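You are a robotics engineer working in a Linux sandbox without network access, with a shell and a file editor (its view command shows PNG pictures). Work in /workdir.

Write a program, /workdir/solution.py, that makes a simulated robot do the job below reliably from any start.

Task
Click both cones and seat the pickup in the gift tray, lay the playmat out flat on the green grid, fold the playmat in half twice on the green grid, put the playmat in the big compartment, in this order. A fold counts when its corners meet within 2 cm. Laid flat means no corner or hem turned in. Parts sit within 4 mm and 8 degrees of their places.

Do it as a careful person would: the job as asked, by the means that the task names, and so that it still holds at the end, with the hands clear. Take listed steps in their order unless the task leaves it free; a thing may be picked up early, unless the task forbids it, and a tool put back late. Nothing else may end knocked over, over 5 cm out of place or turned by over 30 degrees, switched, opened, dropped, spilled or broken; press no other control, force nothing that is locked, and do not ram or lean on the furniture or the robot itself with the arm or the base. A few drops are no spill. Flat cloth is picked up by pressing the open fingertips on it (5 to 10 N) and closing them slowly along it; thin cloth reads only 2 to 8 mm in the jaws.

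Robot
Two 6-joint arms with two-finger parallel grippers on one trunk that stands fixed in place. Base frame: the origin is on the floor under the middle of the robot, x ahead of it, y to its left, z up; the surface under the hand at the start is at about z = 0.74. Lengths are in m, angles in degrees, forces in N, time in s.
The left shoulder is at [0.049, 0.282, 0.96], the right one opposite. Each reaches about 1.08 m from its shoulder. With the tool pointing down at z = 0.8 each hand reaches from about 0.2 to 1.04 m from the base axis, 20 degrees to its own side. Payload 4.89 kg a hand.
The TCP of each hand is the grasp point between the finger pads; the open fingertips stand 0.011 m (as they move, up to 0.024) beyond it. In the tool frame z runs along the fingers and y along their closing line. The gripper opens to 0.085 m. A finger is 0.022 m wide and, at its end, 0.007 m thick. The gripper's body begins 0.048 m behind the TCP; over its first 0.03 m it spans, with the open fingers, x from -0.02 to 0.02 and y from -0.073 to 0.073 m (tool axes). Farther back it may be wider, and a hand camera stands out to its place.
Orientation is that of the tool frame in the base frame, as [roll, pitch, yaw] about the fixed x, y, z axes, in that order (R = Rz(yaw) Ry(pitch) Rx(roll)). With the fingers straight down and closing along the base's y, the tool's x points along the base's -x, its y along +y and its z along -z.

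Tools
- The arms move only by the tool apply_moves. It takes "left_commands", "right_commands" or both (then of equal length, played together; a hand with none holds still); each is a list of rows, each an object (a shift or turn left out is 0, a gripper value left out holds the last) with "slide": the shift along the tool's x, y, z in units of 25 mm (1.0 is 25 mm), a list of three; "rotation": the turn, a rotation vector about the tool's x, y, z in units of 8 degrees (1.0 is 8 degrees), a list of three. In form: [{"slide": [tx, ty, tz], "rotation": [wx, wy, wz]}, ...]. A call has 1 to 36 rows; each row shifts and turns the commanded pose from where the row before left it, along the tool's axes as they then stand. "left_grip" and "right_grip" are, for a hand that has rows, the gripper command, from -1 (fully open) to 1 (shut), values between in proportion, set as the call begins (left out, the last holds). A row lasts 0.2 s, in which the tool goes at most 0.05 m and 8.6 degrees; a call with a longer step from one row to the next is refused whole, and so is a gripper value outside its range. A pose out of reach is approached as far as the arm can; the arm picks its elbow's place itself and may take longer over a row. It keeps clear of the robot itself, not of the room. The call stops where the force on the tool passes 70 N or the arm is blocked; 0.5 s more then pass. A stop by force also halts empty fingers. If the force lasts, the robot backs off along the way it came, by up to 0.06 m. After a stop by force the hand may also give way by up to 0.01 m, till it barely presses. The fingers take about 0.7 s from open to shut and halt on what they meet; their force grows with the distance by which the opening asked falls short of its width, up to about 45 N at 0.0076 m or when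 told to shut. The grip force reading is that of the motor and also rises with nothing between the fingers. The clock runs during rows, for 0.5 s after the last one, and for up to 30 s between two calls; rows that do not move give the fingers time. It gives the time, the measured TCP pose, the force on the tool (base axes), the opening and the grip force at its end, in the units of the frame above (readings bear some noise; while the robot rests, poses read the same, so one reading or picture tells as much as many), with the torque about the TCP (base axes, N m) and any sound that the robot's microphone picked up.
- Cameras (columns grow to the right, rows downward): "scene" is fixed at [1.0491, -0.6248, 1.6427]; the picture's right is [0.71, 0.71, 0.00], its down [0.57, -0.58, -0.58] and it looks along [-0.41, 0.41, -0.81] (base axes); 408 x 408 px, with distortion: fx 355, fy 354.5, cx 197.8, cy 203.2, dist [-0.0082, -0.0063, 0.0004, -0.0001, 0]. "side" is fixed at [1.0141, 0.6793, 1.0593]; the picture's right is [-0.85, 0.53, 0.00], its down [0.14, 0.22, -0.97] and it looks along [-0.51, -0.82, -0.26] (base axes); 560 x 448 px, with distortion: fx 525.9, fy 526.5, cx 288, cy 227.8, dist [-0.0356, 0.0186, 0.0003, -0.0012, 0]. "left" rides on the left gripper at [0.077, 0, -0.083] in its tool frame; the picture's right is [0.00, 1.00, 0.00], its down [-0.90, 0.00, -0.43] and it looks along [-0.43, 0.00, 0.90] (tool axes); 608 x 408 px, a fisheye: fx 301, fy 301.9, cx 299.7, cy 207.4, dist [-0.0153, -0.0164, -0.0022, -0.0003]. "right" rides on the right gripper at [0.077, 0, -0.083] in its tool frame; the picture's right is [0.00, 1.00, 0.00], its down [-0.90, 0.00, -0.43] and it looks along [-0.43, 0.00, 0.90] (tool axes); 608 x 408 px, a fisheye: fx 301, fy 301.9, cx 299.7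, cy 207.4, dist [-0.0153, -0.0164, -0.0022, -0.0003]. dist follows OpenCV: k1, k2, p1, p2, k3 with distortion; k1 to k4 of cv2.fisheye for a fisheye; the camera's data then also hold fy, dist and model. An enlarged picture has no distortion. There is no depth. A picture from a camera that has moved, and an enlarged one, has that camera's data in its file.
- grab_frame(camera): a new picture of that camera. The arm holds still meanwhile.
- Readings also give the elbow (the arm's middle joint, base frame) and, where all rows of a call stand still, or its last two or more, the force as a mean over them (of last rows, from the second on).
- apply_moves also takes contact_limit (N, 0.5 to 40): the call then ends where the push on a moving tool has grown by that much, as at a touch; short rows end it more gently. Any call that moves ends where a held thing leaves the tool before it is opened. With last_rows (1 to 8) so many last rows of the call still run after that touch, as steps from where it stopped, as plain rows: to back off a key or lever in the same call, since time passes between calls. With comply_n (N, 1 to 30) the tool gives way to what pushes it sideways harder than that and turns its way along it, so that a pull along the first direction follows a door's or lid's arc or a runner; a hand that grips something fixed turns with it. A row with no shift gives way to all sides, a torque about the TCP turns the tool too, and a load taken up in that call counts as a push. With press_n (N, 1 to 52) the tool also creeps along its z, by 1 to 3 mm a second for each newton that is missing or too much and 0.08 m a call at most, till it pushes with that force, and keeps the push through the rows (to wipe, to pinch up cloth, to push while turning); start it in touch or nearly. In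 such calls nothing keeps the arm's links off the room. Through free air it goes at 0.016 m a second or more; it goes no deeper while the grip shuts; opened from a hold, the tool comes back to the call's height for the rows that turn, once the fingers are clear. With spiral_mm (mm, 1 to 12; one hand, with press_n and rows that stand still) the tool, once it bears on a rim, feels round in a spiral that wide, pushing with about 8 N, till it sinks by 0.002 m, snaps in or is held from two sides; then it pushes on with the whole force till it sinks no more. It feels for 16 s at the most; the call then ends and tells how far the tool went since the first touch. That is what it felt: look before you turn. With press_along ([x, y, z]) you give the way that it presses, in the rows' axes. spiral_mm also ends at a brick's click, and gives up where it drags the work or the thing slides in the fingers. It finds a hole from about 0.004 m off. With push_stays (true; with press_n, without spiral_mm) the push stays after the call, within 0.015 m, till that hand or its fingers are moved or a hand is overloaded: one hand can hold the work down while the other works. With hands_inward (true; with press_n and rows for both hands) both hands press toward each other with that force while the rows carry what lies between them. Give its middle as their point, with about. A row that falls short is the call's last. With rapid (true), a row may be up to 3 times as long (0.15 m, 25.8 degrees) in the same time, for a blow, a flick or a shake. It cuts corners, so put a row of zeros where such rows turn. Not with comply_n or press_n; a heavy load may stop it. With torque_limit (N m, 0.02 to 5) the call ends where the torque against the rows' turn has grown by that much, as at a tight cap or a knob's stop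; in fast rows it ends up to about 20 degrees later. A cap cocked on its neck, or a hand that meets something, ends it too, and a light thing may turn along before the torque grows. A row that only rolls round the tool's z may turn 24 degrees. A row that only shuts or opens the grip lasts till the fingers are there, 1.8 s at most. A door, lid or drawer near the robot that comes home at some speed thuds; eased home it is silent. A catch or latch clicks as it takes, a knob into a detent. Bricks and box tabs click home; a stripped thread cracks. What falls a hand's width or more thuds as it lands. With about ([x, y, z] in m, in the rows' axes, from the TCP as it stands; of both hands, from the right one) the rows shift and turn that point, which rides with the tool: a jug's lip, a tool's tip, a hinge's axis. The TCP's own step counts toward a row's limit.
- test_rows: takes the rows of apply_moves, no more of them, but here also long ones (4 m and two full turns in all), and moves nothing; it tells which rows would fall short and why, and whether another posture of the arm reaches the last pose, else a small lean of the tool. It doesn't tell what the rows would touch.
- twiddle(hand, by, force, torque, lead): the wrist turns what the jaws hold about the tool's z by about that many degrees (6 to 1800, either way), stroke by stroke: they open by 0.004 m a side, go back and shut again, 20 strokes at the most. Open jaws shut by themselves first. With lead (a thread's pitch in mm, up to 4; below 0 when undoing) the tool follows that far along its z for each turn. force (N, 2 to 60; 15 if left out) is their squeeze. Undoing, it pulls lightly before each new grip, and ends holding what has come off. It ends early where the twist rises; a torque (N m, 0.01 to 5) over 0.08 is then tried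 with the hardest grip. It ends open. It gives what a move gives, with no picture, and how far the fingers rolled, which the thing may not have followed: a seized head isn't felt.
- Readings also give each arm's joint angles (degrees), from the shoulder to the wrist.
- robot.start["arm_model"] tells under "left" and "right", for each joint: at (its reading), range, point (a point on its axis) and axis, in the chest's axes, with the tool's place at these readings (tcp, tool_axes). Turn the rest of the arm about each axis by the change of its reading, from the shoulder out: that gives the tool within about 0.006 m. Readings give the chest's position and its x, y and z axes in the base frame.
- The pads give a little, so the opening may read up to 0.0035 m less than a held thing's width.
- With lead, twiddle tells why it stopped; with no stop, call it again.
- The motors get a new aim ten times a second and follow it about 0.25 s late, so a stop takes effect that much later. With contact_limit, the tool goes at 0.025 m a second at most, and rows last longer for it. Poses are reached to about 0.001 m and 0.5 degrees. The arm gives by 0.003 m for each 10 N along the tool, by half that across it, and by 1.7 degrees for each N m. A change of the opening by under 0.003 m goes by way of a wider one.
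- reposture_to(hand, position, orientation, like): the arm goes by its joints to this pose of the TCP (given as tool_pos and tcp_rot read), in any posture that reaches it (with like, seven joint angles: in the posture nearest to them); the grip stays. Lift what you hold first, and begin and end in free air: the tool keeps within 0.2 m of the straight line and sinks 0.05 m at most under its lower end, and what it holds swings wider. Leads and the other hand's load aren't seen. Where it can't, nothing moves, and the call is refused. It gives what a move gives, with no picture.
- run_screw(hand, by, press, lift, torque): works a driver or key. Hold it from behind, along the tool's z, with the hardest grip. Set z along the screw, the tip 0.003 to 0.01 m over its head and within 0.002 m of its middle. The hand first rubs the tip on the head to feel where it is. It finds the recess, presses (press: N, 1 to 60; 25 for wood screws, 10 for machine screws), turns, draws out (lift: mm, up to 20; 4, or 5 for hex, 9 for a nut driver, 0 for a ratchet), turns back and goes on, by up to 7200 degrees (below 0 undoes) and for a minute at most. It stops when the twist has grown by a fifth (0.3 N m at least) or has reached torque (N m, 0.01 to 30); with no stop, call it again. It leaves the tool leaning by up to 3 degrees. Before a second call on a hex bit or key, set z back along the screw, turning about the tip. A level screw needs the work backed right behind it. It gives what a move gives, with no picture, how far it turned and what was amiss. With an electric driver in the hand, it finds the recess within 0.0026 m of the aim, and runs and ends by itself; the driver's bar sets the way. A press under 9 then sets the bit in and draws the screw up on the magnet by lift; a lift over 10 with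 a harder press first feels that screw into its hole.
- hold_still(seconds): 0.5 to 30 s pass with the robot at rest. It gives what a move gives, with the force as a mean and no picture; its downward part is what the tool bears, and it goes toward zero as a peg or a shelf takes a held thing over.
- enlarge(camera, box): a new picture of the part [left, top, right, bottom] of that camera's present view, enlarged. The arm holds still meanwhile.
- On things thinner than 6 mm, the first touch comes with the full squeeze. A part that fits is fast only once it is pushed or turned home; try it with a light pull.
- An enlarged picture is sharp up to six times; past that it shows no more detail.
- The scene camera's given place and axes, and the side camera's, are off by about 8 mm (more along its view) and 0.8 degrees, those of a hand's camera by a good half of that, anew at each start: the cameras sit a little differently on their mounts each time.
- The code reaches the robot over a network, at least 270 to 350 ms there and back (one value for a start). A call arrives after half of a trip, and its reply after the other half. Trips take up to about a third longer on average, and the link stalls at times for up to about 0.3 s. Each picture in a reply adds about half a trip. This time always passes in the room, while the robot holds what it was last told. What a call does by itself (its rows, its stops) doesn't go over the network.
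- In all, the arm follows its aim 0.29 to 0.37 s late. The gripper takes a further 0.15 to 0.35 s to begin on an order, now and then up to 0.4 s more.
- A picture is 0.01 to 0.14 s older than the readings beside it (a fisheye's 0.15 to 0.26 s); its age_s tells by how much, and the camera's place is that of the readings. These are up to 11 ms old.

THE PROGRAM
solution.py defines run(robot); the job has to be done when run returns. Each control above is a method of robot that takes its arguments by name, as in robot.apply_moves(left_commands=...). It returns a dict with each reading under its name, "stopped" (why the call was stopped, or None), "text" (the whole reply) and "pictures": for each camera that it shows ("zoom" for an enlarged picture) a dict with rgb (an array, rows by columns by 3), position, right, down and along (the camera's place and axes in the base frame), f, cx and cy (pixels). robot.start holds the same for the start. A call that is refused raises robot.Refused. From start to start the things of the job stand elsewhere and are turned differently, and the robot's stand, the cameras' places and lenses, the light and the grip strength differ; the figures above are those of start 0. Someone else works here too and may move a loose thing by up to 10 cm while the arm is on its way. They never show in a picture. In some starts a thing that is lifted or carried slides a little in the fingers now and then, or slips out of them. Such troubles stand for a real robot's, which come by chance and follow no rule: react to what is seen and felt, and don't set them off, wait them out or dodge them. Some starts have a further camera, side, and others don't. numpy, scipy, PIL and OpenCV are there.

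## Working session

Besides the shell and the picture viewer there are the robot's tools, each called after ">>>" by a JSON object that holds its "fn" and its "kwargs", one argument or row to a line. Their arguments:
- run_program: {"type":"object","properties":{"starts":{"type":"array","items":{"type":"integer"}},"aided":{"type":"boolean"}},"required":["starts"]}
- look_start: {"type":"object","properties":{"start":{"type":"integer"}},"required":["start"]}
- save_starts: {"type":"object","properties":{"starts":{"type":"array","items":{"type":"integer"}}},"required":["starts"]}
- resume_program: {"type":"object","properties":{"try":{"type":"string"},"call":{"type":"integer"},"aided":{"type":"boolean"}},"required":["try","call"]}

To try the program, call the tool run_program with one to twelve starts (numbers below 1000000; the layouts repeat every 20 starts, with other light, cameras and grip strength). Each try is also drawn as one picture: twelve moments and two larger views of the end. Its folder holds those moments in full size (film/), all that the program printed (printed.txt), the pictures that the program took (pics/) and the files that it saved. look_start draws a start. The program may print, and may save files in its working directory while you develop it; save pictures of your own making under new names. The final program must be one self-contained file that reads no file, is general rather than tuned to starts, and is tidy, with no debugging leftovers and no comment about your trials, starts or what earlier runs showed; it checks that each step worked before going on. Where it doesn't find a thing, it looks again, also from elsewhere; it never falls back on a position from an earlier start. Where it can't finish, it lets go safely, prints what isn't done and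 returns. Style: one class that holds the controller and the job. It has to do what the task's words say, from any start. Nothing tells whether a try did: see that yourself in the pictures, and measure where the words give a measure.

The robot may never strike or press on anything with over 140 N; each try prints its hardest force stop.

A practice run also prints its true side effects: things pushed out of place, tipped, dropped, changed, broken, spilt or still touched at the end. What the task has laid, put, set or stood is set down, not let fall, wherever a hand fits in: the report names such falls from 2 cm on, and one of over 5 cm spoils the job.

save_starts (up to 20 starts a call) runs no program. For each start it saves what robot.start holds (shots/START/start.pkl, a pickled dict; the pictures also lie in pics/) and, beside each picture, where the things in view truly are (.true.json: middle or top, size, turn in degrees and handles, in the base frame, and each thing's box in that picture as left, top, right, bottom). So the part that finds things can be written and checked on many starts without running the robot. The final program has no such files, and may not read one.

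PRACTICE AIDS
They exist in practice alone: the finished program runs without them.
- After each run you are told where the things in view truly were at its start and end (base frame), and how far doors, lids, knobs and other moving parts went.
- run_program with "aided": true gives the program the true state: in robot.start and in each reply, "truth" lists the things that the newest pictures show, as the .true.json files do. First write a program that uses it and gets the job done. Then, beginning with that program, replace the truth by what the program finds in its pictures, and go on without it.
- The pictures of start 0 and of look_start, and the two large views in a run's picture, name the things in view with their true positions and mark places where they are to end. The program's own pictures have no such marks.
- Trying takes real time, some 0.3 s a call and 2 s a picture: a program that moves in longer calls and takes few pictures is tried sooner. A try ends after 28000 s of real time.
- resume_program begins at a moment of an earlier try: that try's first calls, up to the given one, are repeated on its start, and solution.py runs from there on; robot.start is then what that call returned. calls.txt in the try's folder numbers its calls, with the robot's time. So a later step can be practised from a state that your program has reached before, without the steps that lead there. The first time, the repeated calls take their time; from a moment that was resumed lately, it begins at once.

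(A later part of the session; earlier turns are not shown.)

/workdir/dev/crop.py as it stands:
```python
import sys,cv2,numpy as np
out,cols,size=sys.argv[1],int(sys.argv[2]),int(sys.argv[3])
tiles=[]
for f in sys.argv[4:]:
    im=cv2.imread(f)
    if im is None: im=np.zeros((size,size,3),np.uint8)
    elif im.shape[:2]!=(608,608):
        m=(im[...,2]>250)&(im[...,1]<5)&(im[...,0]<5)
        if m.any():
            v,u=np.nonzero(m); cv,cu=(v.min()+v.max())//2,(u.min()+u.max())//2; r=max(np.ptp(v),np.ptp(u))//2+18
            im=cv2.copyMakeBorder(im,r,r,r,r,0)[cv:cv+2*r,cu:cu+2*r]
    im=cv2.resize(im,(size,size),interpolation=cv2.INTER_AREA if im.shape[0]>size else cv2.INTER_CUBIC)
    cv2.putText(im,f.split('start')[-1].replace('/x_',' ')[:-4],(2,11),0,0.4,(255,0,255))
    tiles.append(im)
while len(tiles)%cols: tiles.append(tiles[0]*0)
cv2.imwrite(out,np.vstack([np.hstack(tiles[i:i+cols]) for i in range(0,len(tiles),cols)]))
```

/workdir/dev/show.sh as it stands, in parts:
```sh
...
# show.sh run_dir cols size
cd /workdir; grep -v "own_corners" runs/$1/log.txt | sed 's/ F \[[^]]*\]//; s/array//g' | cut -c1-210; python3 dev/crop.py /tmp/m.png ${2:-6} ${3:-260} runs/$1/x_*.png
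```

View /tmp/m.png

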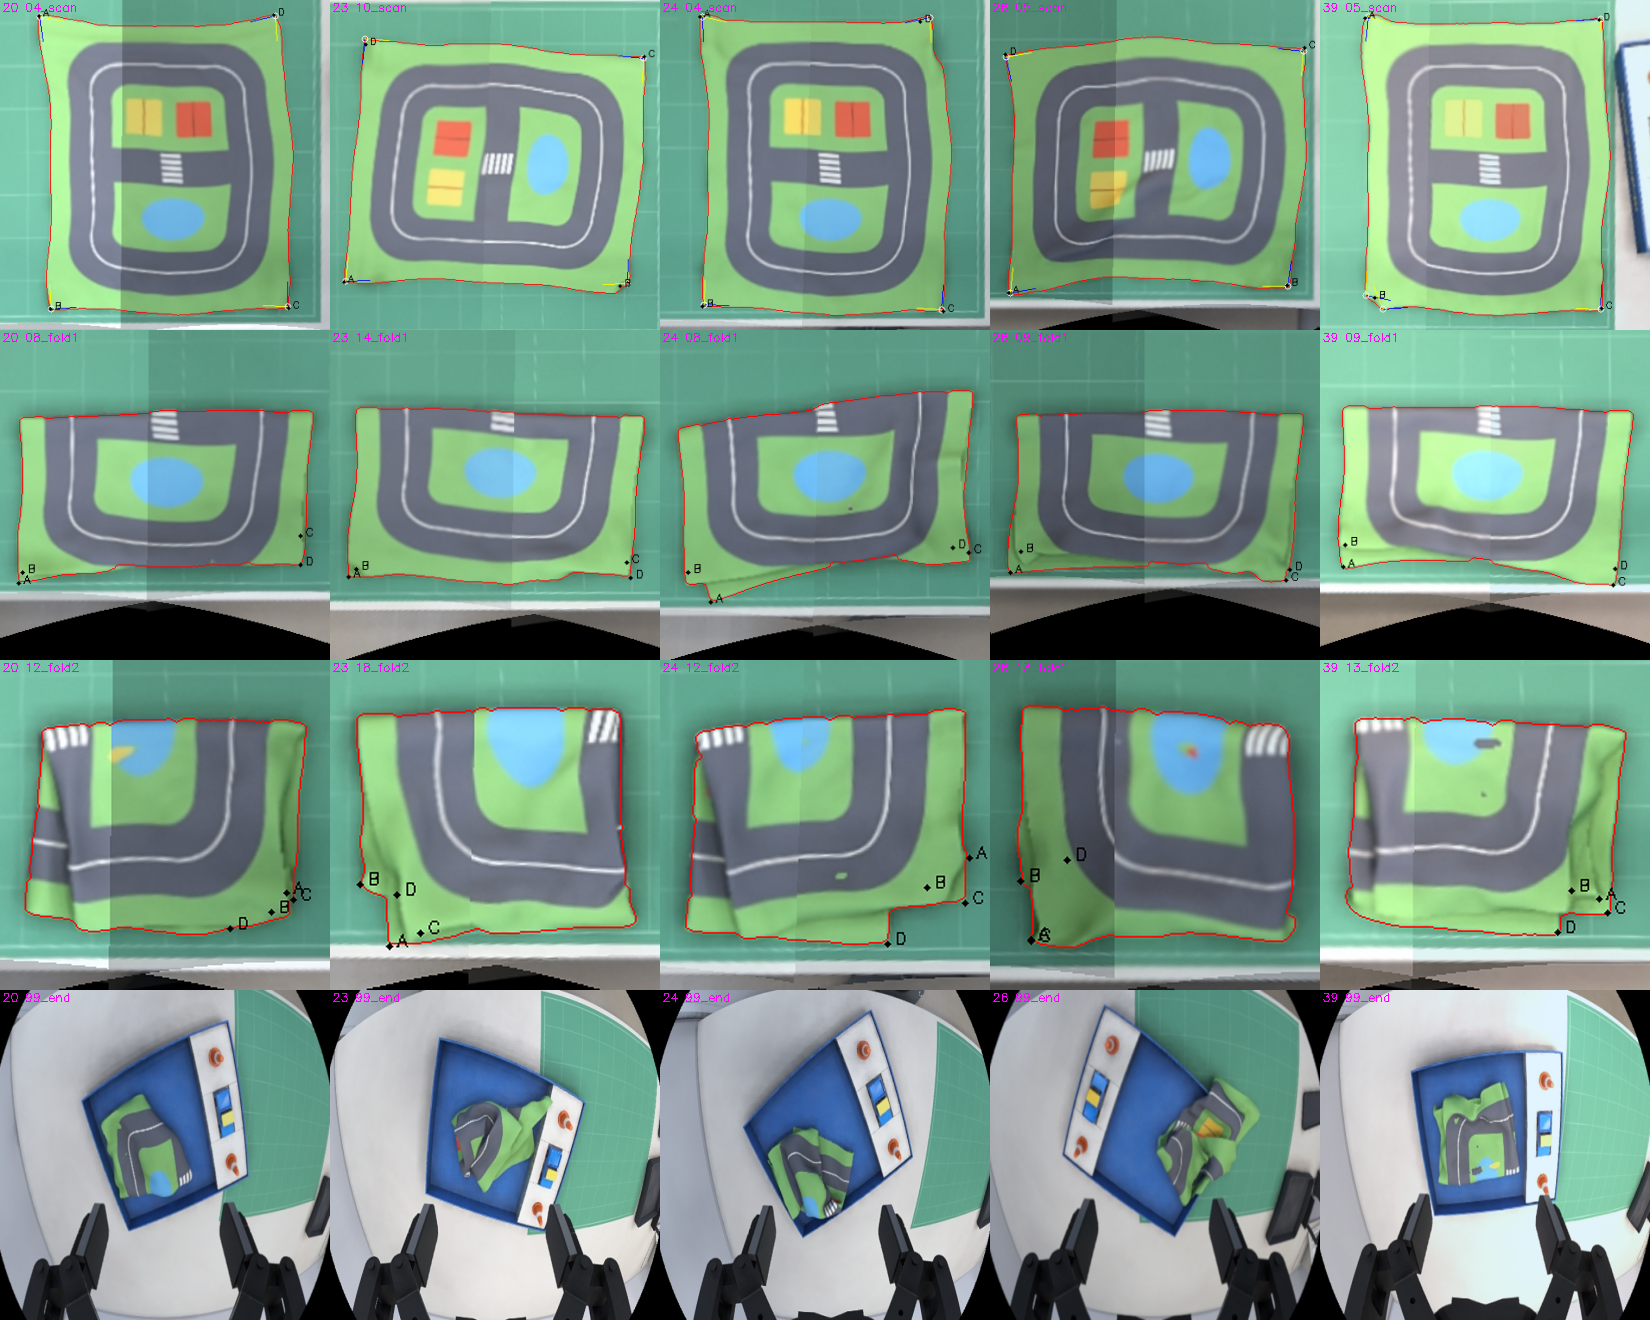

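```bash
cd /workdir; for s in 20 23 24 26 39; do echo "== $s"; awk '/fold plan/{p=1} p' runs/038_start$s/log.txt | sed 's/ F \[[^]]*\]//; s/array//g; s/np.float64//g' | sed "s/'top_z.*//; s/{'own_corners'://" | grep -v STATE | cut -c1-200; done
```

```text
== 20
224.8 fold plan 179.99999999999997 (-0.01, 0, (0.6439443182552225))
241.4 pinched left [0.4273, -0.0155, 0.7714, 90.7997, -0.3014, 0.0958] w 0.0023 gf 29.0 []
241.4 pinched right [0.4313, -0.2555, 0.7732, 90.8998, 0.2015, -0.0968] w 0.0025 gf 26.1 []
246.5 call 118 pic 36 05_hang {
     gaps {'AB': 323, 'AC': 431, 'AD': 291, 'BC': 291, 'BD': 422, 'CD': 302}
251.1 call 121 pic 38 apex {
     gaps {'AB': 265, 'AC': 395, 'AD': 291, 'BC': 290, 'BD': 381, 'CD': 250}
251.1 lower {1: ([ 0.4104, -0.2392]), -1: ([0.4126, 0.0525])} 179.6 0.0013 [(0.058), (0.063)]
261.8 call 125 pic 38 07_free {
     gaps {'AB': 11, 'AC': 296, 'AD': 291, 'BC': 292, 'BD': 288, 'CD': 24}
271.4 call 131 pic 40 fold1 {
     gaps {'AB': 12, 'AC': 296, 'AD': 293, 'BC': 290, 'BD': 288, 'CD': 30}
271.4 fold plan 180.0 (-0.01, 8, (90.3858567139917))
294.4 pinched left [0.5504, 0.0313, 0.7745, -180.214, 0.2286, 7.9992] w 0.0025 gf 29.6 []
294.4 pinched right [0.4245, 0.0318, 0.7745, -0.5072, -0.1719, -8.1988] w 0.004 gf 28.7 []
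300.6 call 139 pic 40 09_hang {
     gaps {'AB': 17, 'AC': 255, 'AD': 273, 'BC': 257, 'BD': 274, 'CD': 21}
304.8 call 142 pic 42 apex {
     gaps {'AB': 18, 'AC': 206, 'AD': 229, 'BC': 210, 'BD': 229, 'CD': 59}
304.8 lower {1: ([ 0.4295, -0.2094]), -1: ([ 0.426 , -0.0187])} 181.0 0.0115 [(0.061), (0.022)]
314.8 call 146 pic 42 11_free {
     gaps {'AB': 17, 'AC': 8, 'AD': 53, 'BC': 17, 'BD': 36, 'CD': 50}
324.7 call 152 pic 44 fold2 {
     gaps {'AB': 18, 'AC': 7, 'AD': 49, 'BC': 18, 'BD': 32, 'CD': 51}
343.6 pinched right [0.4451, -0.1796, 0.7754, 90.7, 0.0012, -0.1] w 0.0048 gf 28.4 []
350.4 call 161 pic 44 13_carried {
     gaps {'AB': 12, 'AC': 10, 'AD': 32, 'BC': 13, 'BD': 25, 'CD': 38}
361.5 call 165 pic 44 14_free {
     gaps {'AB': 23, 'AC': 18, 'AD': 51, 'BC': 13, 'BD': 40, 'CD': 51}
STOW True
366.9 call 169 pic 44 15_stowed {
     gaps {'AB': 25, 'AC': 19, 'AD': 55, 'BC': 11, 'BD': 42, 'CD': 52}
376.7 wall right [0.6852, -0.6654, 0.7808, 19.0, 0.0326, -0.0946] w 0.0032 gf 24.6 []
378.9 slid right [0.6858, -0.6004, 0.7808, 19.2, 0.0329, -0.0944] w 0.0024 gf 24.3 []
385.0 call 177 pic 45 end {
END gaps {'AB': 24, 'AC': 19, 'AD': 55, 'BC': 11, 'BD': 43, 'CD': 52} in tray [[0.044, 0.138], [0.063, 0.123], [0.062, 0.133], [0.046, 0.083]]
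wall 1517 Tue Dec 22 18:54:26 2026
== 23
326.1 fold plan 180.00000000000003 (-0.01, 0, (85.86926495605488))
346.1 pinched left [0.5838, -0.1532, 0.7724, -4.3002, 0.2069, 0.0847] w 0.0066 gf 19.9 []
346.1 pinched right [0.8155, -0.1709, 0.772, -4.5, 0.1994, -0.0157] w 0.0026 gf 30.0 []
353.1 call 164 pic 43 11_hang {
     gaps {'AB': 309, 'AC': 441, 'AD': 287, 'BC': 275, 'BD': 407, 'CD': 328}
357.6 call 167 pic 45 apex {
     gaps {'AB': 241, 'AC': 408, 'AD': 292, 'BC': 273, 'BD': 341, 'CD': 256}
357.6 lower {1: ([ 0.511, -0.118]), -1: ([0.5367, 0.1744])} 175.0 0.0053 [(0.056), (0.061)]
367.3 call 171 pic 45 13_free {
     gaps {'AB': 20, 'AC': 288, 'AD': 294, 'BC': 277, 'BD': 284, 'CD': 11}
376.8 call 177 pic 47 fold1 {
     gaps {'AB': 14, 'AC': 290, 'AD': 294, 'BC': 282, 'BD': 286, 'CD': 17}
376.8 fold plan 180.0 (-0.01, 8, (84.70626130727294))
394.4 pinched left [0.54, -0.0964, 0.774, -5.3, -0.7851, -8.4637] w 0.0056 gf 20.8 []
394.4 pinched right [0.6662, -0.1073, 0.7737, 174.7, 0.739, 7.9658] w 0.003 gf 29.9 []
400.5 call 185 pic 47 15_hang {
     gaps {'AB': 27, 'AC': 274, 'AD': 267, 'BC': 252, 'BD': 245, 'CD': 14}
404.6 call 188 pic 49 apex {
     gaps {'AB': 46, 'AC': 241, 'AD': 239, 'BC': 207, 'BD': 203, 'CD': 14}
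404.6 lower {1: ([ 0.5169, -0.0945]), -1: ([0.5018, 0.0576])} 185.6 -0.0069 [(0.024), (0.06)]
413.8 call 192 pic 49 17_free {
     gaps {'AB': 47, 'AC': 27, 'AD': 27, 'BC': 43, 'BD': 30, 'CD': 15}
423.4 call 198 pic 51 fold2 {
     gaps {'AB': 47, 'AC': 23, 'AD': 35, 'BC': 53, 'BD': 26, 'CD': 31}
441.5 pinched right [0.5199, -0.0222, 0.7737, 95.3002, -0.0811, -0.2084] w 0.008 gf 22.4 []
448.4 call 207 pic 51 19_carried {
     gaps {'AB': 101, 'AC': 179, 'AD': 167, 'BC': 154, 'BD': 131, 'CD': 28}
457.2 call 211 pic 51 20_free {
     gaps {'AB': 98, 'AC': 95, 'AD': 119, 'BC': 61, 'BD': 59, 'CD': 28}
STOW True
462.5 call 215 pic 51 21_stowed {
     gaps {'AB': 99, 'AC': 85, 'AD': 111, 'BC': 64, 'BD': 57, 'CD': 33}
472.0 wall right [0.6797, -0.565, 0.7817, -14.7, -0.0967, 0.0254] w 0.0028 gf 24.8 []
474.6 slid right [0.6806, -0.4496, 0.7815, -14.7001, -0.1221, -0.0714] w 0.0028 gf 25.4 []
480.4 call 223 pic 52 end {
END gaps {'AB': 99, 'AC': 85, 'AD': 111, 'BC': 64, 'BD': 58, 'CD': 32} in tray [[0.095, -0.079], [-0.0, -0.073], [0.033, -0.022], [0.001, -0.02]]
wall 1751 Tue Dec 22 18:59:22 2026
== 24
230.4 fold plan 179.99999999999994 (-0.01, 0, (0.9877270065516086))
250.4 pinched left [0.4274, 0.0964, 0.7724, 89.0, -0.0052, -0.3] w 0.0021 gf 32.3 []
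250.4 pinched right [0.4233, -0.1434, 0.7724, 88.8002, -0.1042, -0.1979] w 0.0024 gf 34.3 []
255.3 call 126 pic 39 05_hang {
     gaps {'AB': 332, 'AC': 422, 'AD': 221, 'BC': 283, 'BD': 390, 'CD': 308}
259.7 call 129 pic 41 apex {
     gaps {'AB': 263, 'AC': 368, 'AD': 245, 'BC': 284, 'BD': 348, 'CD': 224}
259.7 lower {1: ([ 0.4488, -0.1337]), -1: ([0.4046, 0.1042])} 190.5 -0.0237 [(0.06), (0.064)]
269.6 call 133 pic 41 07_free {
     gaps {'AB': 34, 'AC': 266, 'AD': 251, 'BC': 286, 'BD': 270, 'CD': 19}
278.9 call 139 pic 43 fold1 {
     gaps {'AB': 38, 'AC': 266, 'AD': 251, 'BC': 285, 'BD': 269, 'CD': 17}
278.9 fold plan 180.0 (-0.01, 16, (86.77224654520671))
295.0 pinched left [0.5534, 0.113, 0.7743, -176.6717, -1.1291, 16.0616] w 0.0032 gf 31.8 []
295.0 pinched right [0.4328, 0.1069, 0.7749, 2.9141, 0.9107, -15.9744] w 0.005 gf 26.5 []
301.2 call 147 pic 43 09_hang {
     gaps {'AB': 27, 'AC': 238, 'AD': 261, 'BC': 250, 'BD': 270, 'CD': 42}
305.2 call 150 pic 45 apex {
     gaps {'AB': 27, 'AC': 200, 'AD': 233, 'BC': 203, 'BD': 230, 'CD': 60}
305.2 lower {1: ([ 0.433 , -0.1132]), -1: ([0.4064, 0.0724])} 188.1 0.0154 [(0.056), (0.024)]
315.4 call 154 pic 45 11_free {
     gaps {'AB': 32, 'AC': 31, 'AD': 82, 'BC': 23, 'BD': 51, 'CD': 62}
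325.1 call 160 pic 47 fold2 {
     gaps {'AB': 37, 'AC': 32, 'AD': 84, 'BC': 29, 'BD': 49, 'CD': 62}
343.8 pinched right [0.4572, -0.0929, 0.7748, 98.6002, -0.1828, -0.1288] w 0.0044 gf 38.8 []
351.1 call 169 pic 47 13_carried {
     gaps {'AB': 32, 'AC': 162, 'AD': 188, 'BC': 150, 'BD': 164, 'CD': 85}
360.0 call 173 pic 47 14_free {
     gaps {'AB': 27, 'AC': 9, 'AD': 77, 'BC': 36, 'BD': 69, 'CD': 81}
STOW True
365.1 call 177 pic 47 15_stowed {
     gaps {'AB': 26, 'AC': 14, 'AD': 74, 'BC': 35, 'BD': 68, 'CD': 82}
370.3 call 179 pic 48 end {
END gaps {'AB': 26, 'AC': 14, 'AD': 74, 'BC': 35, 'BD': 68, 'CD': 82} in tray [[0.04, 0.141], [0.018, 0.126], [0.044, 0.148], [0.053, 0.068]]
wall 1513 Tue Dec 22 18:54:23 2026
== 26
226.3 fold plan 180.0 (-0.01, 0, (86.21213209758116))
245.8 pinched left [0.4827, -0.2193, 0.771, -3.4998, 0.0876, -0.2057] w 0.0027 gf 24.5 []
245.8 pinched right [0.7162, -0.2356, 0.7712, -3.8003, 0.4057, 0.0733] w 0.0022 gf 28.9 []
252.5 call 123 pic 38 06_hang {
     gaps {'AB': 319, 'AC': 442, 'AD': 289, 'BC': 280, 'BD': 422, 'CD': 331}
256.9 call 126 pic 40 apex {
     gaps {'AB': 266, 'AC': 412, 'AD': 293, 'BC': 281, 'BD': 379, 'CD': 281}
256.9 lower {1: ([ 0.4431, -0.1719]), -1: ([0.4596, 0.1183])} -183.3 0.0028 [(0.059), (0.063)]
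266.6 call 130 pic 40 08_free {
     gaps {'AB': 23, 'AC': 289, 'AD': 292, 'BC': 277, 'BD': 281, 'CD': 7}
275.9 call 136 pic 42 fold1 {
     gaps {'AB': 25, 'AC': 289, 'AD': 293, 'BC': 280, 'BD': 283, 'CD': 12}
275.9 fold plan -180.0 (-0.01, 8, (83.84372655206073))
297.9 pinched left [0.4618, -0.1495, 0.7751, -6.272, -0.479, -7.9956] w 0.0037 gf 29.1 []
297.9 pinched right [0.5974, -0.1651, 0.7753, 174.0724, 1.2112, 7.8168] w 0.0032 gf 28.3 []
304.0 call 144 pic 42 10_hang {
     gaps {'AB': 25, 'AC': 261, 'AD': 239, 'BC': 257, 'BD': 234, 'CD': 30}
308.0 call 147 pic 44 apex {
     gaps {'AB': 40, 'AC': 228, 'AD': 214, 'BC': 190, 'BD': 177, 'CD': 29}
308.0 lower {1: ([ 0.4656, -0.1268]), -1: ([0.4678, 0.0286])} -180.8 -0.0099 [(0.022), (0.06)]
317.1 call 151 pic 44 12_free {
     gaps {'AB': 39, 'AC': 9, 'AD': 52, 'BC': 32, 'BD': 33, 'CD': 46}
326.5 call 157 pic 46 fold2 {
     gaps {'AB': 41, 'AC': 4, 'AD': 58, 'BC': 41, 'BD': 35, 'CD': 59}
345.4 pinched right [0.4795, -0.0213, 0.7753, 89.3, 0.0012, 0.1] w 0.0097 gf 28.6 []
352.4 call 166 pic 46 14_carried {
     gaps {'AB': 157, 'AC': 274, 'AD': 93, 'BC': 173, 'BD': 81, 'CD': 188}
361.0 call 170 pic 46 15_free {
     gaps {'AB': 160, 'AC': 185, 'AD': 96, 'BC': 66, 'BD': 80, 'CD': 92}
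STOW True
366.1 call 174 pic 46 16_stowed {
     gaps {'AB': 159, 'AC': 180, 'AD': 97, 'BC': 67, 'BD': 83, 'CD': 89}
375.4 wall right [0.7577, -0.3502, 0.7823, -31.2002, -0.1891, -0.1193] w 0.0057 gf 28.6 []
379.1 slid right [0.7594, -0.1171, 0.7827, -31.3, -0.1559, -0.2563] w 0.0049 gf 28.7 []
384.7 call 182 pic 47 end {
END gaps {'AB': 156, 'AC': 172, 'AD': 93, 'BC': 42, 'BD': 73, 'CD': 80} in tray [[-0.175, 0.226], [-0.03, 0.169], [-0.031, 0.137], [-0.098, 0.18]]
wall 1593 Tue Dec 22 18:55:43 2026
== 39
290.3 fold plan 180.0 (-0.01, 0, (2.4454860203856015))
311.9 pinched left [0.5524, -0.0417, 0.7723, 87.6998, -0.1958, 0.1079] w 0.0023 gf 20.9 []
311.9 pinched right [0.5425, -0.2794, 0.7721, 87.5, 0.4995, -0.0218] w 0.0025 gf 20.9 []
316.8 call 155 pic 47 06_hang {
     gaps {'AB': 316, 'AC': 442, 'AD': 281, 'BC': 277, 'BD': 414, 'CD': 333}
321.2 call 158 pic 49 apex {
     gaps {'AB': 247, 'AC': 400, 'AD': 286, 'BC': 277, 'BD': 365, 'CD': 274}
321.2 lower {1: ([ 0.4974, -0.2244]), -1: ([0.5141, 0.0641])} 176.7 0.0002 [(0.061), (0.069)]
331.0 call 162 pic 49 08_free {
     gaps {'AB': 28, 'AC': 291, 'AD': 286, 'BC': 284, 'BD': 279, 'CD': 6}
340.2 call 168 pic 51 fold1 {
     gaps {'AB': 23, 'AC': 284, 'AD': 285, 'BC': 284, 'BD': 284, 'CD': 17}
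340.2 fold plan 180.00000000000003 (-0.01, 8, (90.58407467352242))
362.5 pinched left [0.6544, 0.0407, 0.7741, -180.6927, 0.0023, 8.4006] w 0.0023 gf 20.7 []
362.5 pinched right [0.5295, 0.0405, 0.7739, -0.8212, -0.4141, -8.0949] w 0.0058 gf 20.3 []
368.6 call 176 pic 51 10_hang {
     gaps {'AB': 22, 'AC': 251, 'AD': 265, 'BC': 262, 'BD': 273, 'CD': 49}
372.8 call 179 pic 53 apex {
     gaps {'AB': 22, 'AC': 210, 'AD': 226, 'BC': 218, 'BD': 230, 'CD': 40}
372.8 lower {1: ([ 0.5176, -0.2235]), -1: ([ 0.5191, -0.0557])} 179.5 0.0002 [(0.067), (-0.0)]
383.6 call 183 pic 53 12_free {
     gaps {'AB': 21, 'AC': 15, 'AD': 42, 'BC': 31, 'BD': 32, 'CD': 39}
393.6 call 189 pic 55 fold2 {
     gaps {'AB': 21, 'AC': 12, 'AD': 38, 'BC': 31, 'BD': 32, 'CD': 39}
412.1 pinched right [0.5372, -0.1388, 0.7743, 89.5, 0.5, -0.0044] w 0.0081 gf 16.7 []
418.4 call 198 pic 55 14_carried {
     gaps {'AB': 20, 'AC': 91, 'AD': 40, 'BC': 92, 'BD': 36, 'CD': 57}
427.8 call 202 pic 55 15_free {
     gaps {'AB': 30, 'AC': 39, 'AD': 31, 'BC': 37, 'BD': 6, 'CD': 33}
STOW True
432.8 call 206 pic 55 16_stowed {
     gaps {'AB': 26, 'AC': 56, 'AD': 44, 'BC': 37, 'BD': 19, 'CD': 36}
437.4 call 208 pic 56 end {
END gaps {'AB': 26, 'AC': 56, 'AD': 44, 'BC': 37, 'BD': 19, 'CD': 36} in tray [[0.063, 0.121], [0.066, 0.096], [0.039, 0.071], [0.074, 0.079]]
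wall 1514 Tue Dec 22 18:55:24 2026
```

```bash
cd /workdir; python3 dev/crop.py /tmp/m.png 6 280 $(ls runs/038_start20/x_*.png | tail -12) $(ls runs/038_start39/x_*.png | tail -12) ; python3 dev/crop.py /tmp/m2.png 6 280 $(for s in 22 27 28 29 33 36 38; do ls runs/038_start$s/x_*scan.png | head -5; echo none; done | head -42)
```

```text
[ WARN:0@0.054] global loadsave.cpp:275 findDecoder imread_('none'): can't open/read file: check file path/integrity
[ WARN:0@0.096] global loadsave.cpp:275 findDecoder imread_('none'): can't open/read file: check file path/integrity
[ WARN:0@0.137] global loadsave.cpp:275 findDecoder imread_('none'): can't open/read file: check file path/integrity
[ WARN:0@0.177] global loadsave.cpp:275 findDecoder imread_('none'): can't open/read file: check file path/integrity
[ WARN:0@0.216] global loadsave.cpp:275 findDecoder imread_('none'): can't open/read file: check file path/integrity
[ WARN:0@0.254] global loadsave.cpp:275 findDecoder imread_('none'): can't open/read file: check file path/integrity
[ WARN:0@0.291] global loadsave.cpp:275 findDecoder imread_('none'): can't open/read file: check file path/integrity
```

View /tmp/m.png

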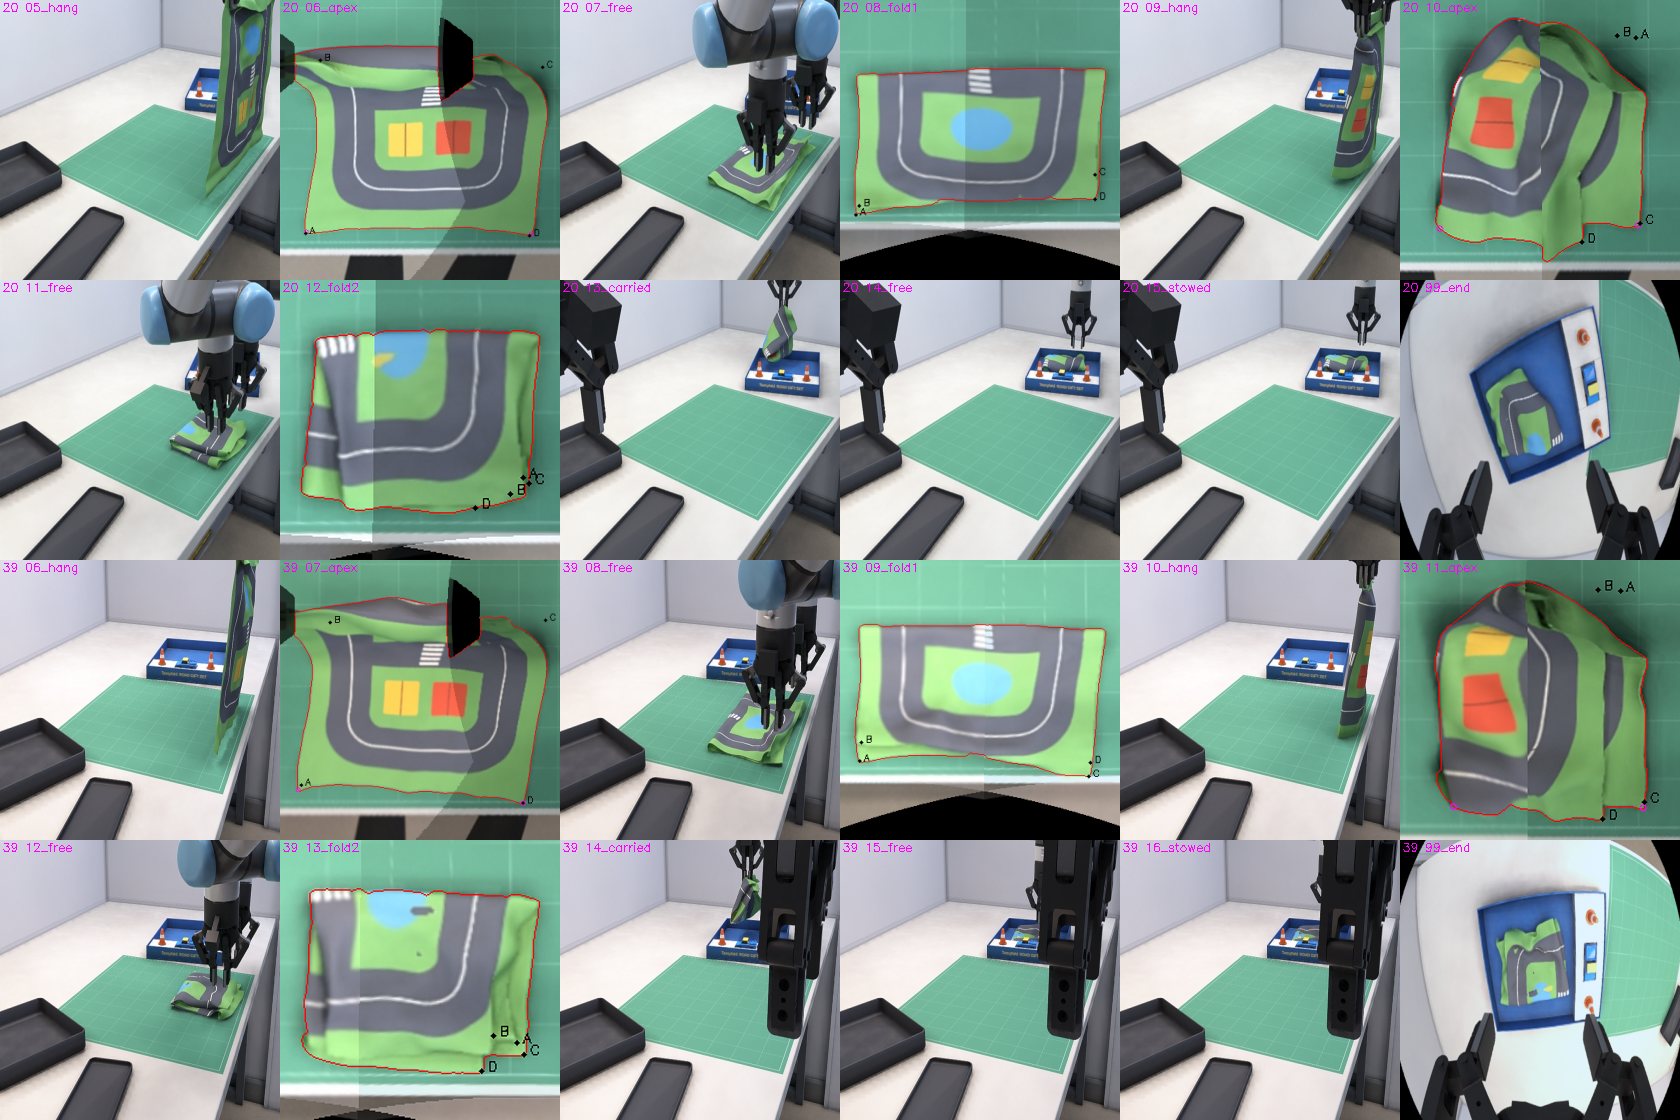

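View /tmp/m2.png

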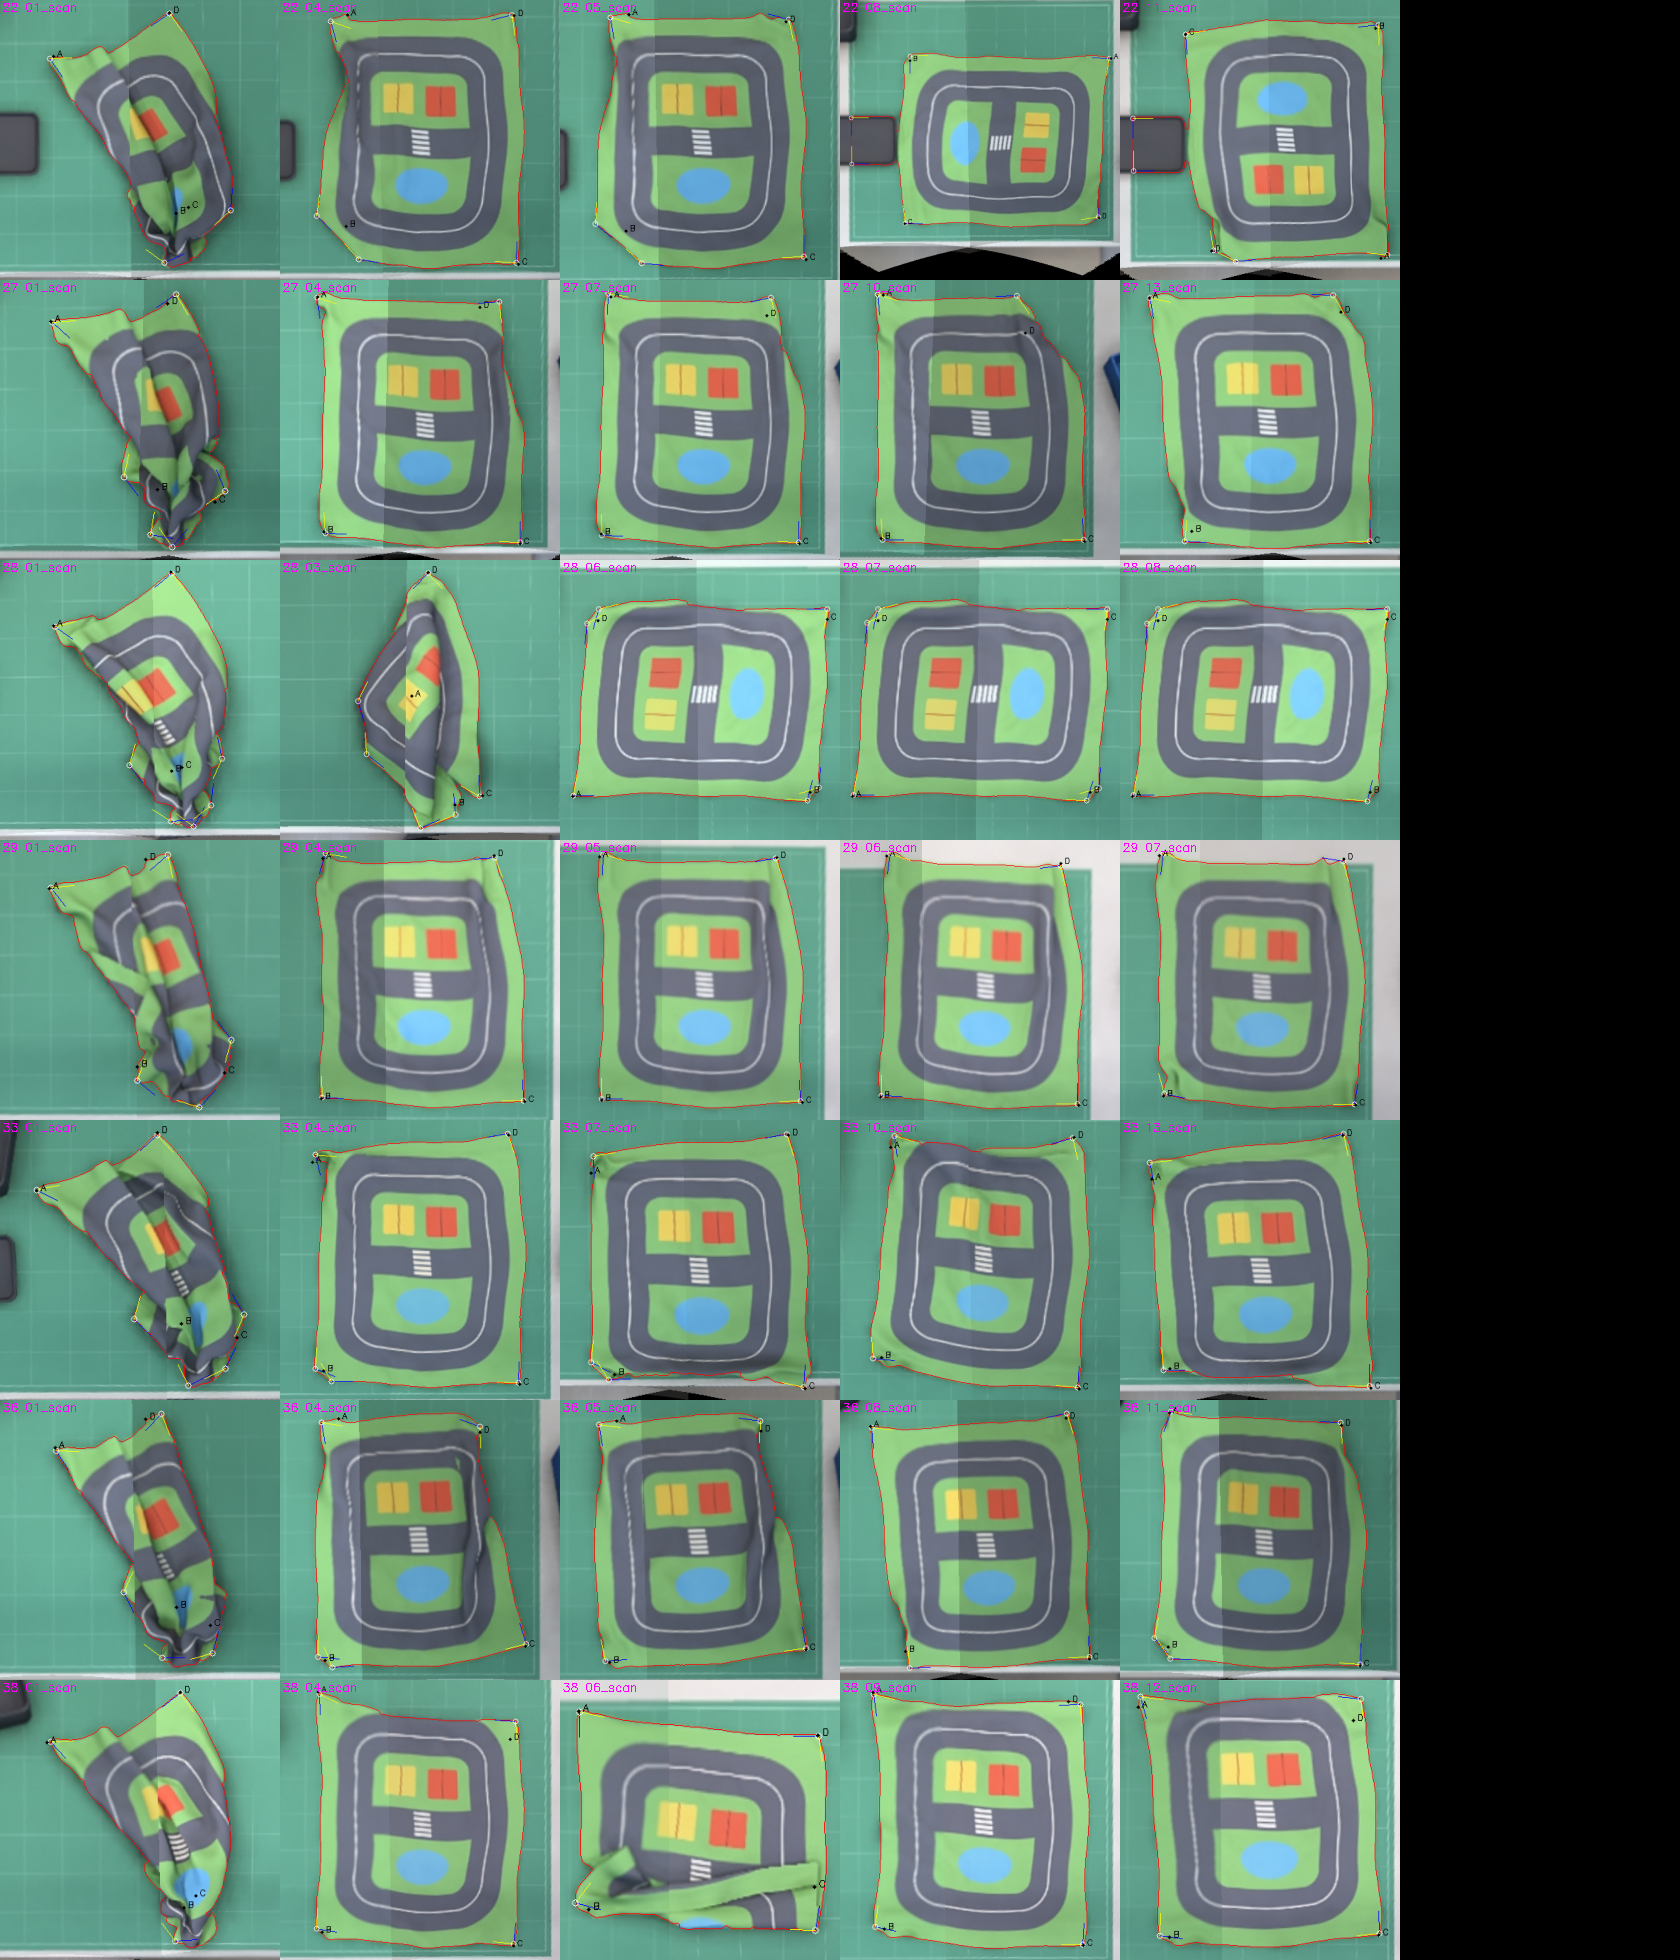

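```bash
cd /workdir; ls runs | tr '\n' ' '; echo; for r in 023 024 025 026 027 028 029 031 032; do for d in runs/${r}_*; do f=$d/log.txt; [ -f $f ] || f=$d/printed.txt; n=$(grep -c own_corners $f); echo "$d $n $(ls $d/x_* 2>/dev/null | wc -l)"; done; done | head -40
```

```text
002_start0 003_start0 004_start0 005_start0 006_start0 008_start0 008_start7 009_start0 009_start12 009_start19 009_start9 010_start0 011_start0 012_start0 013_start0 014_start0 015_start0 016_start0 017_start0 018_start0 019_start0 020_start0 021_start0 022_start0 023_start0 024_start0 025_start0 026_start0 027_start0 028_start0 029_start0 030_start1 030_start11 030_start12 030_start14 030_start15 030_start17 030_start2 030_start3 030_start5 030_start6 030_start8 030_start9 031_start2 032_start8 033_start0 033_start1 033_start10 033_start11 033_start13 033_start16 033_start18 033_start19 033_start4 033_start5 033_start6 033_start7 034_start20 034_start22 034_start23 034_start24 034_start26 034_start27 034_start28 034_start29 034_start33 034_start36 034_start38 034_start39 035_start27 036_start27 037_start27 038_start20 038_start22 038_start23 038_start24 038_start26 038_start27 038_start28 038_start29 038_start33 038_start36 038_start38 038_start39 
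runs/023_start0 4 4
runs/024_start0 5 5
runs/025_start0 6 6
runs/026_start0 6 6
runs/027_start0 7 7
runs/028_start0 4 5
runs/029_start0 5 5
runs/031_start2 6 6
runs/032_start8 5 5
```

```bash
cd /workdir; cat dev/e20.py dev/e21.py dev/e23.py | cut -c1-200; python3 -c "import mujoco" ; pip list 2>/dev/null | head -40; which gcc g++ cc clang
```

```text
def pair(centre, way, half, z, yaws):
    """left is at +half along heading(way+90)"""
    return {h: pose(np.asarray(centre) + SIDE[h] * half * heading(way + 90), TABLE + z, yaws[h] + way) for h in HANDS}

def run(robot):
    j = resumed(_Spy(robot), 0)
    x, y = j.grid[:2]
    L = np.array([0.607, 0.057 - 0.018]); R = np.array([0.607, -0.243 + 0.018])
    pinch2(j, {'left': (*L, 90), 'right': (*R, 90)}, 0.045)
    half = norm(j.aim['left'][:2] - j.aim['right'][:2]) / 2
    c = (L + R) / 2
    yaws = {'left': 90, 'right': 90}
    def go(*ps, **kw):
        ok = j.move({h: [p[h] for p in ps] for h in HANDS}, **kw)
        print('ok', ok, j.reading['stopped'], j.measured('left').round(3), j.measured('right').round(3))
    go(pair(c, 0, half, 0.21, yaws), speed=0.12)
    snap(j, 'g0', 'side', [130, 100, 430, 400])
    u = heading(-90)
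    c = np.array([x - 0.02, y])
    go(pair(c - 0.065 * u, -45, half, 0.21, yaws), pair(c - 0.13 * u, -90, half, 0.21, yaws), speed=0.12)
    snap(j, 'g1', 'side', [130, 100, 430, 400])
    go(*[pair(c + s * u, -90, half, z, yaws) for s, z in [(-0.10, 0.18), (-0.03, 0.13)]], speed=0.1)
    snap(j, 'g2', 'side', [130, 100, 430, 400])
    go(*[pair(c + s * u, -90, half, z, yaws) for s, z in [(0.05, 0.06), (0.09, 0.033)]], speed=0.1)
    snap(j, 'g3', 'side', [180, 170, 400, 390])
    j.rest(HANDS, grip=0.04)
    j.move({h: [j.raised(h, 0.08)] for h in HANDS})
    snap(j, 'g4', 'side', [180, 170, 400, 390])
    top(j, 'g5')
def run(robot):
    j = resumed(_Spy(robot), 0)
    x, y = j.grid[:2]
    B = np.array([0.727, -0.036]); u = heading(45)
    j.travel({'left': pose(B - 0.035 * u, TABLE + 0.031, -45)}, grips={'left': 0.0}, settle=1)
    j.go('left', pose(B + 0.002 * u, TABLE + 0.030, -45), speed=0.04, settle=1)
    snap(j, 'h0', 'side', [180, 280, 280, 380])
    j.rest(['left'], 8, press_n=25)
    j.say('pressed', 'left')
    j.go('left', j.raised('left', 0.06))
    snap(j, 'h1', 'side', [180, 280, 280, 380])
    L = np.array([0.587, -0.037]); R = np.array([0.587, -0.178])
    pinch2(j, {'left': (*L, -90), 'right': (*R, 90)}, 0.05, force=10)
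    half = norm(j.aim['left'][:2] - j.aim['right'][:2]) / 2
    c = (L + R) / 2
    yaws = {'left': -90, 'right': 90}
    go2(j, pair(c, 0, half, 0.07, yaws), speed=0.1)
    snap(j, 'h2', 'side', [170, 170, 400, 400])
    go2(j, pair(c, 0, half, 0.18, yaws), speed=0.12)
    snap(j, 'h3', 'side', [170, 170, 400, 400])
    u = heading(0)
    go2(j, *[pair(c + s * u, 0, half, z, yaws) for s, z in [(-0.08, 0.18), (-0.05, 0.15), (0.01, 0.105), (0.07, 0.055), (0.105, 0.036)]], speed=0.1)
    j.rest(HANDS, grip=0.04)
    j.move({h: [j.raised(h, 0.08)] for h in HANDS})
    snap(j, 'h4', 'side', [180, 170, 400, 390])
    print(gaps(top(j, 'h5')))
def run(robot):
    j = resumed(_Spy(robot), 0)
    x, y = j.grid[:2]
    h = 'right'
    pinch2(j, {h: (0.703, -0.105, 90)}, 0.05, force=10)
    at = j.aim[h][:2].copy()
    j.go(h, pose(at + [-0.02, 0], TABLE + 0.1, 90), pose(at + [-0.08, 0], TABLE + 0.24, 90), speed=0.1)
    print(gaps(snap(j, 'p0', 'side', [150, 120, 380, 350])))
    snap(j, 'p1', 'scene', [100, 80, 300, 280])
    c = j.in_tray((0, COMPARTMENT_Y)); way = wrap(j.tray[2], 180); u = heading(way)
    j.go(h, pose(c - 0.085 * u, TABLE + 0.24, way + 90), speed=0.15)
    j.go(h, *[pose(c + s * u, TABLE + 0.004 + z, way + 90) for s, z in [(-0.085, 0.17), (-0.06, 0.145), (-0.01, 0.105), (0.045, 0.06), (0.072, 0.038)]], speed=0.1)
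    snap(j, 'p2', 'scene', [30, 130, 190, 290])
    j.rest([h], grip=0.035)
    j.go(h, j.raised(h, 0.1))
    print(gaps(snap(j, 'p3', 'scene', [30, 130, 190, 290])))
    j.hover(h, c + [-0.03, 0], 0, TABLE + 0.22)
    pic = j.zoom(h, at_height(c, TABLE), 0.17)
    cv2.imwrite(f'x_p4.png', (pic['rgb'][..., ::-1] * 255).astype(np.uint8))which: no gcc in (/usr/local/sbin:/usr/local/bin:/usr/sbin:/usr/bin:/sbin:/bin)
which: no g++ in (/usr/local/sbin:/usr/local/bin:/usr/sbin:/usr/bin:/sbin:/bin)
which: no cc in (/usr/local/sbin:/usr/local/bin:/usr/sbin:/usr/bin:/sbin:/bin)
which: no clang in (/usr/local/sbin:/usr/local/bin:/usr/sbin:/usr/bin:/sbin:/bin)
```

```bash
cd /workdir; for r in 024 025 026 027 028 029; do echo "= $r"; grep "own_corners\|AB" runs/${r}_start0/printed.txt | sed "s/'top_z.*//; s/{'own_corners'://" | cut -c1-190; done; python3 dev/crop.py /tmp/m.png 7 240 runs/025_start0/x_* none runs/026_start0/x_* none runs/027_start0/x_* runs/028_start0/x_* none none runs/029_start0/x_* 2>/dev/null
```

```text
= 024
233.4 call 5 pic 0 f0 {
237.3 call 7 pic 0 f1 {
239.8 call 9 pic 0 f2 {
241.7 call 11 pic 0 f3 {
247.2 call 14 pic 2 f4 {
= 025
232.4 call 5 pic 0 g0 {
236.8 call 7 pic 0 g1 {
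240.1 call 9 pic 0 g2 {
243.4 call 11 pic 0 g3 {
247.1 call 14 pic 0 g4 {
250.8 call 17 pic 2 g5 {
= 026
261.1 call 4 pic 0 h0 {
265.6 call 7 pic 0 h1 {
281.2 call 12 pic 0 h2 {
283.8 call 14 pic 0 h3 {
292.3 call 18 pic 0 h4 {
296.6 call 21 pic 2 h5 {
{'AB': 20, 'AC': 22, 'AD': 13, 'BC': 37, 'BD': 14, 'CD': 33}
= 027
203.4 call 6 pic 0 c0 {
223.1 call 12 pic 0 c1 {
229.8 call 14 pic 0 c2 {
233.6 call 17 pic 0 c3 {
237.1 call 20 pic 2 c4 {
252.8 call 25 pic 2 g0 {
265.0 call 32 pic 4 g5 {
{'AB': 231, 'AC': 332, 'AD': 116, 'BC': 115, 'BD': 131, 'CD': 219}
= 028
313.4 call 6 pic 0 p0 {
{'AB': 20, 'AC': 37, 'AD': 38, 'BC': 49, 'BD': 42, 'CD': 30}
313.4 call 7 pic 0 p1 {
322.4 call 10 pic 0 p2 {
326.2 call 13 pic 0 p3 {
{'AB': 23, 'AC': 16, 'AD': 31, 'BC': 38, 'BD': 30, 'CD': 35}
= 029
188.1 call 13 pic 4 scan {
     gaps {'AB': 316, 'AC': 284, 'AD': 162, 'BC': 35, 'BD': 283, 'CD': 249}
219.6 call 23 pic 4 02_hang {
     gaps {'AB': 277, 'AC': 333, 'AD': 193, 'BC': 252, 'BD': 370, 'CD': 273}
225.5 call 25 pic 4 03_laid {
     gaps {'AB': 329, 'AC': 348, 'AD': 132, 'BC': 269, 'BD': 398, 'CD': 316}
229.2 call 28 pic 4 04_opened {
     gaps {'AB': 330, 'AC': 353, 'AD': 144, 'BC': 271, 'BD': 401, 'CD': 313}
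236.1 call 33 pic 6 scan {
     gaps {'AB': 335, 'AC': 362, 'AD': 161, 'BC': 272, 'BD': 414, 'CD': 320}
```

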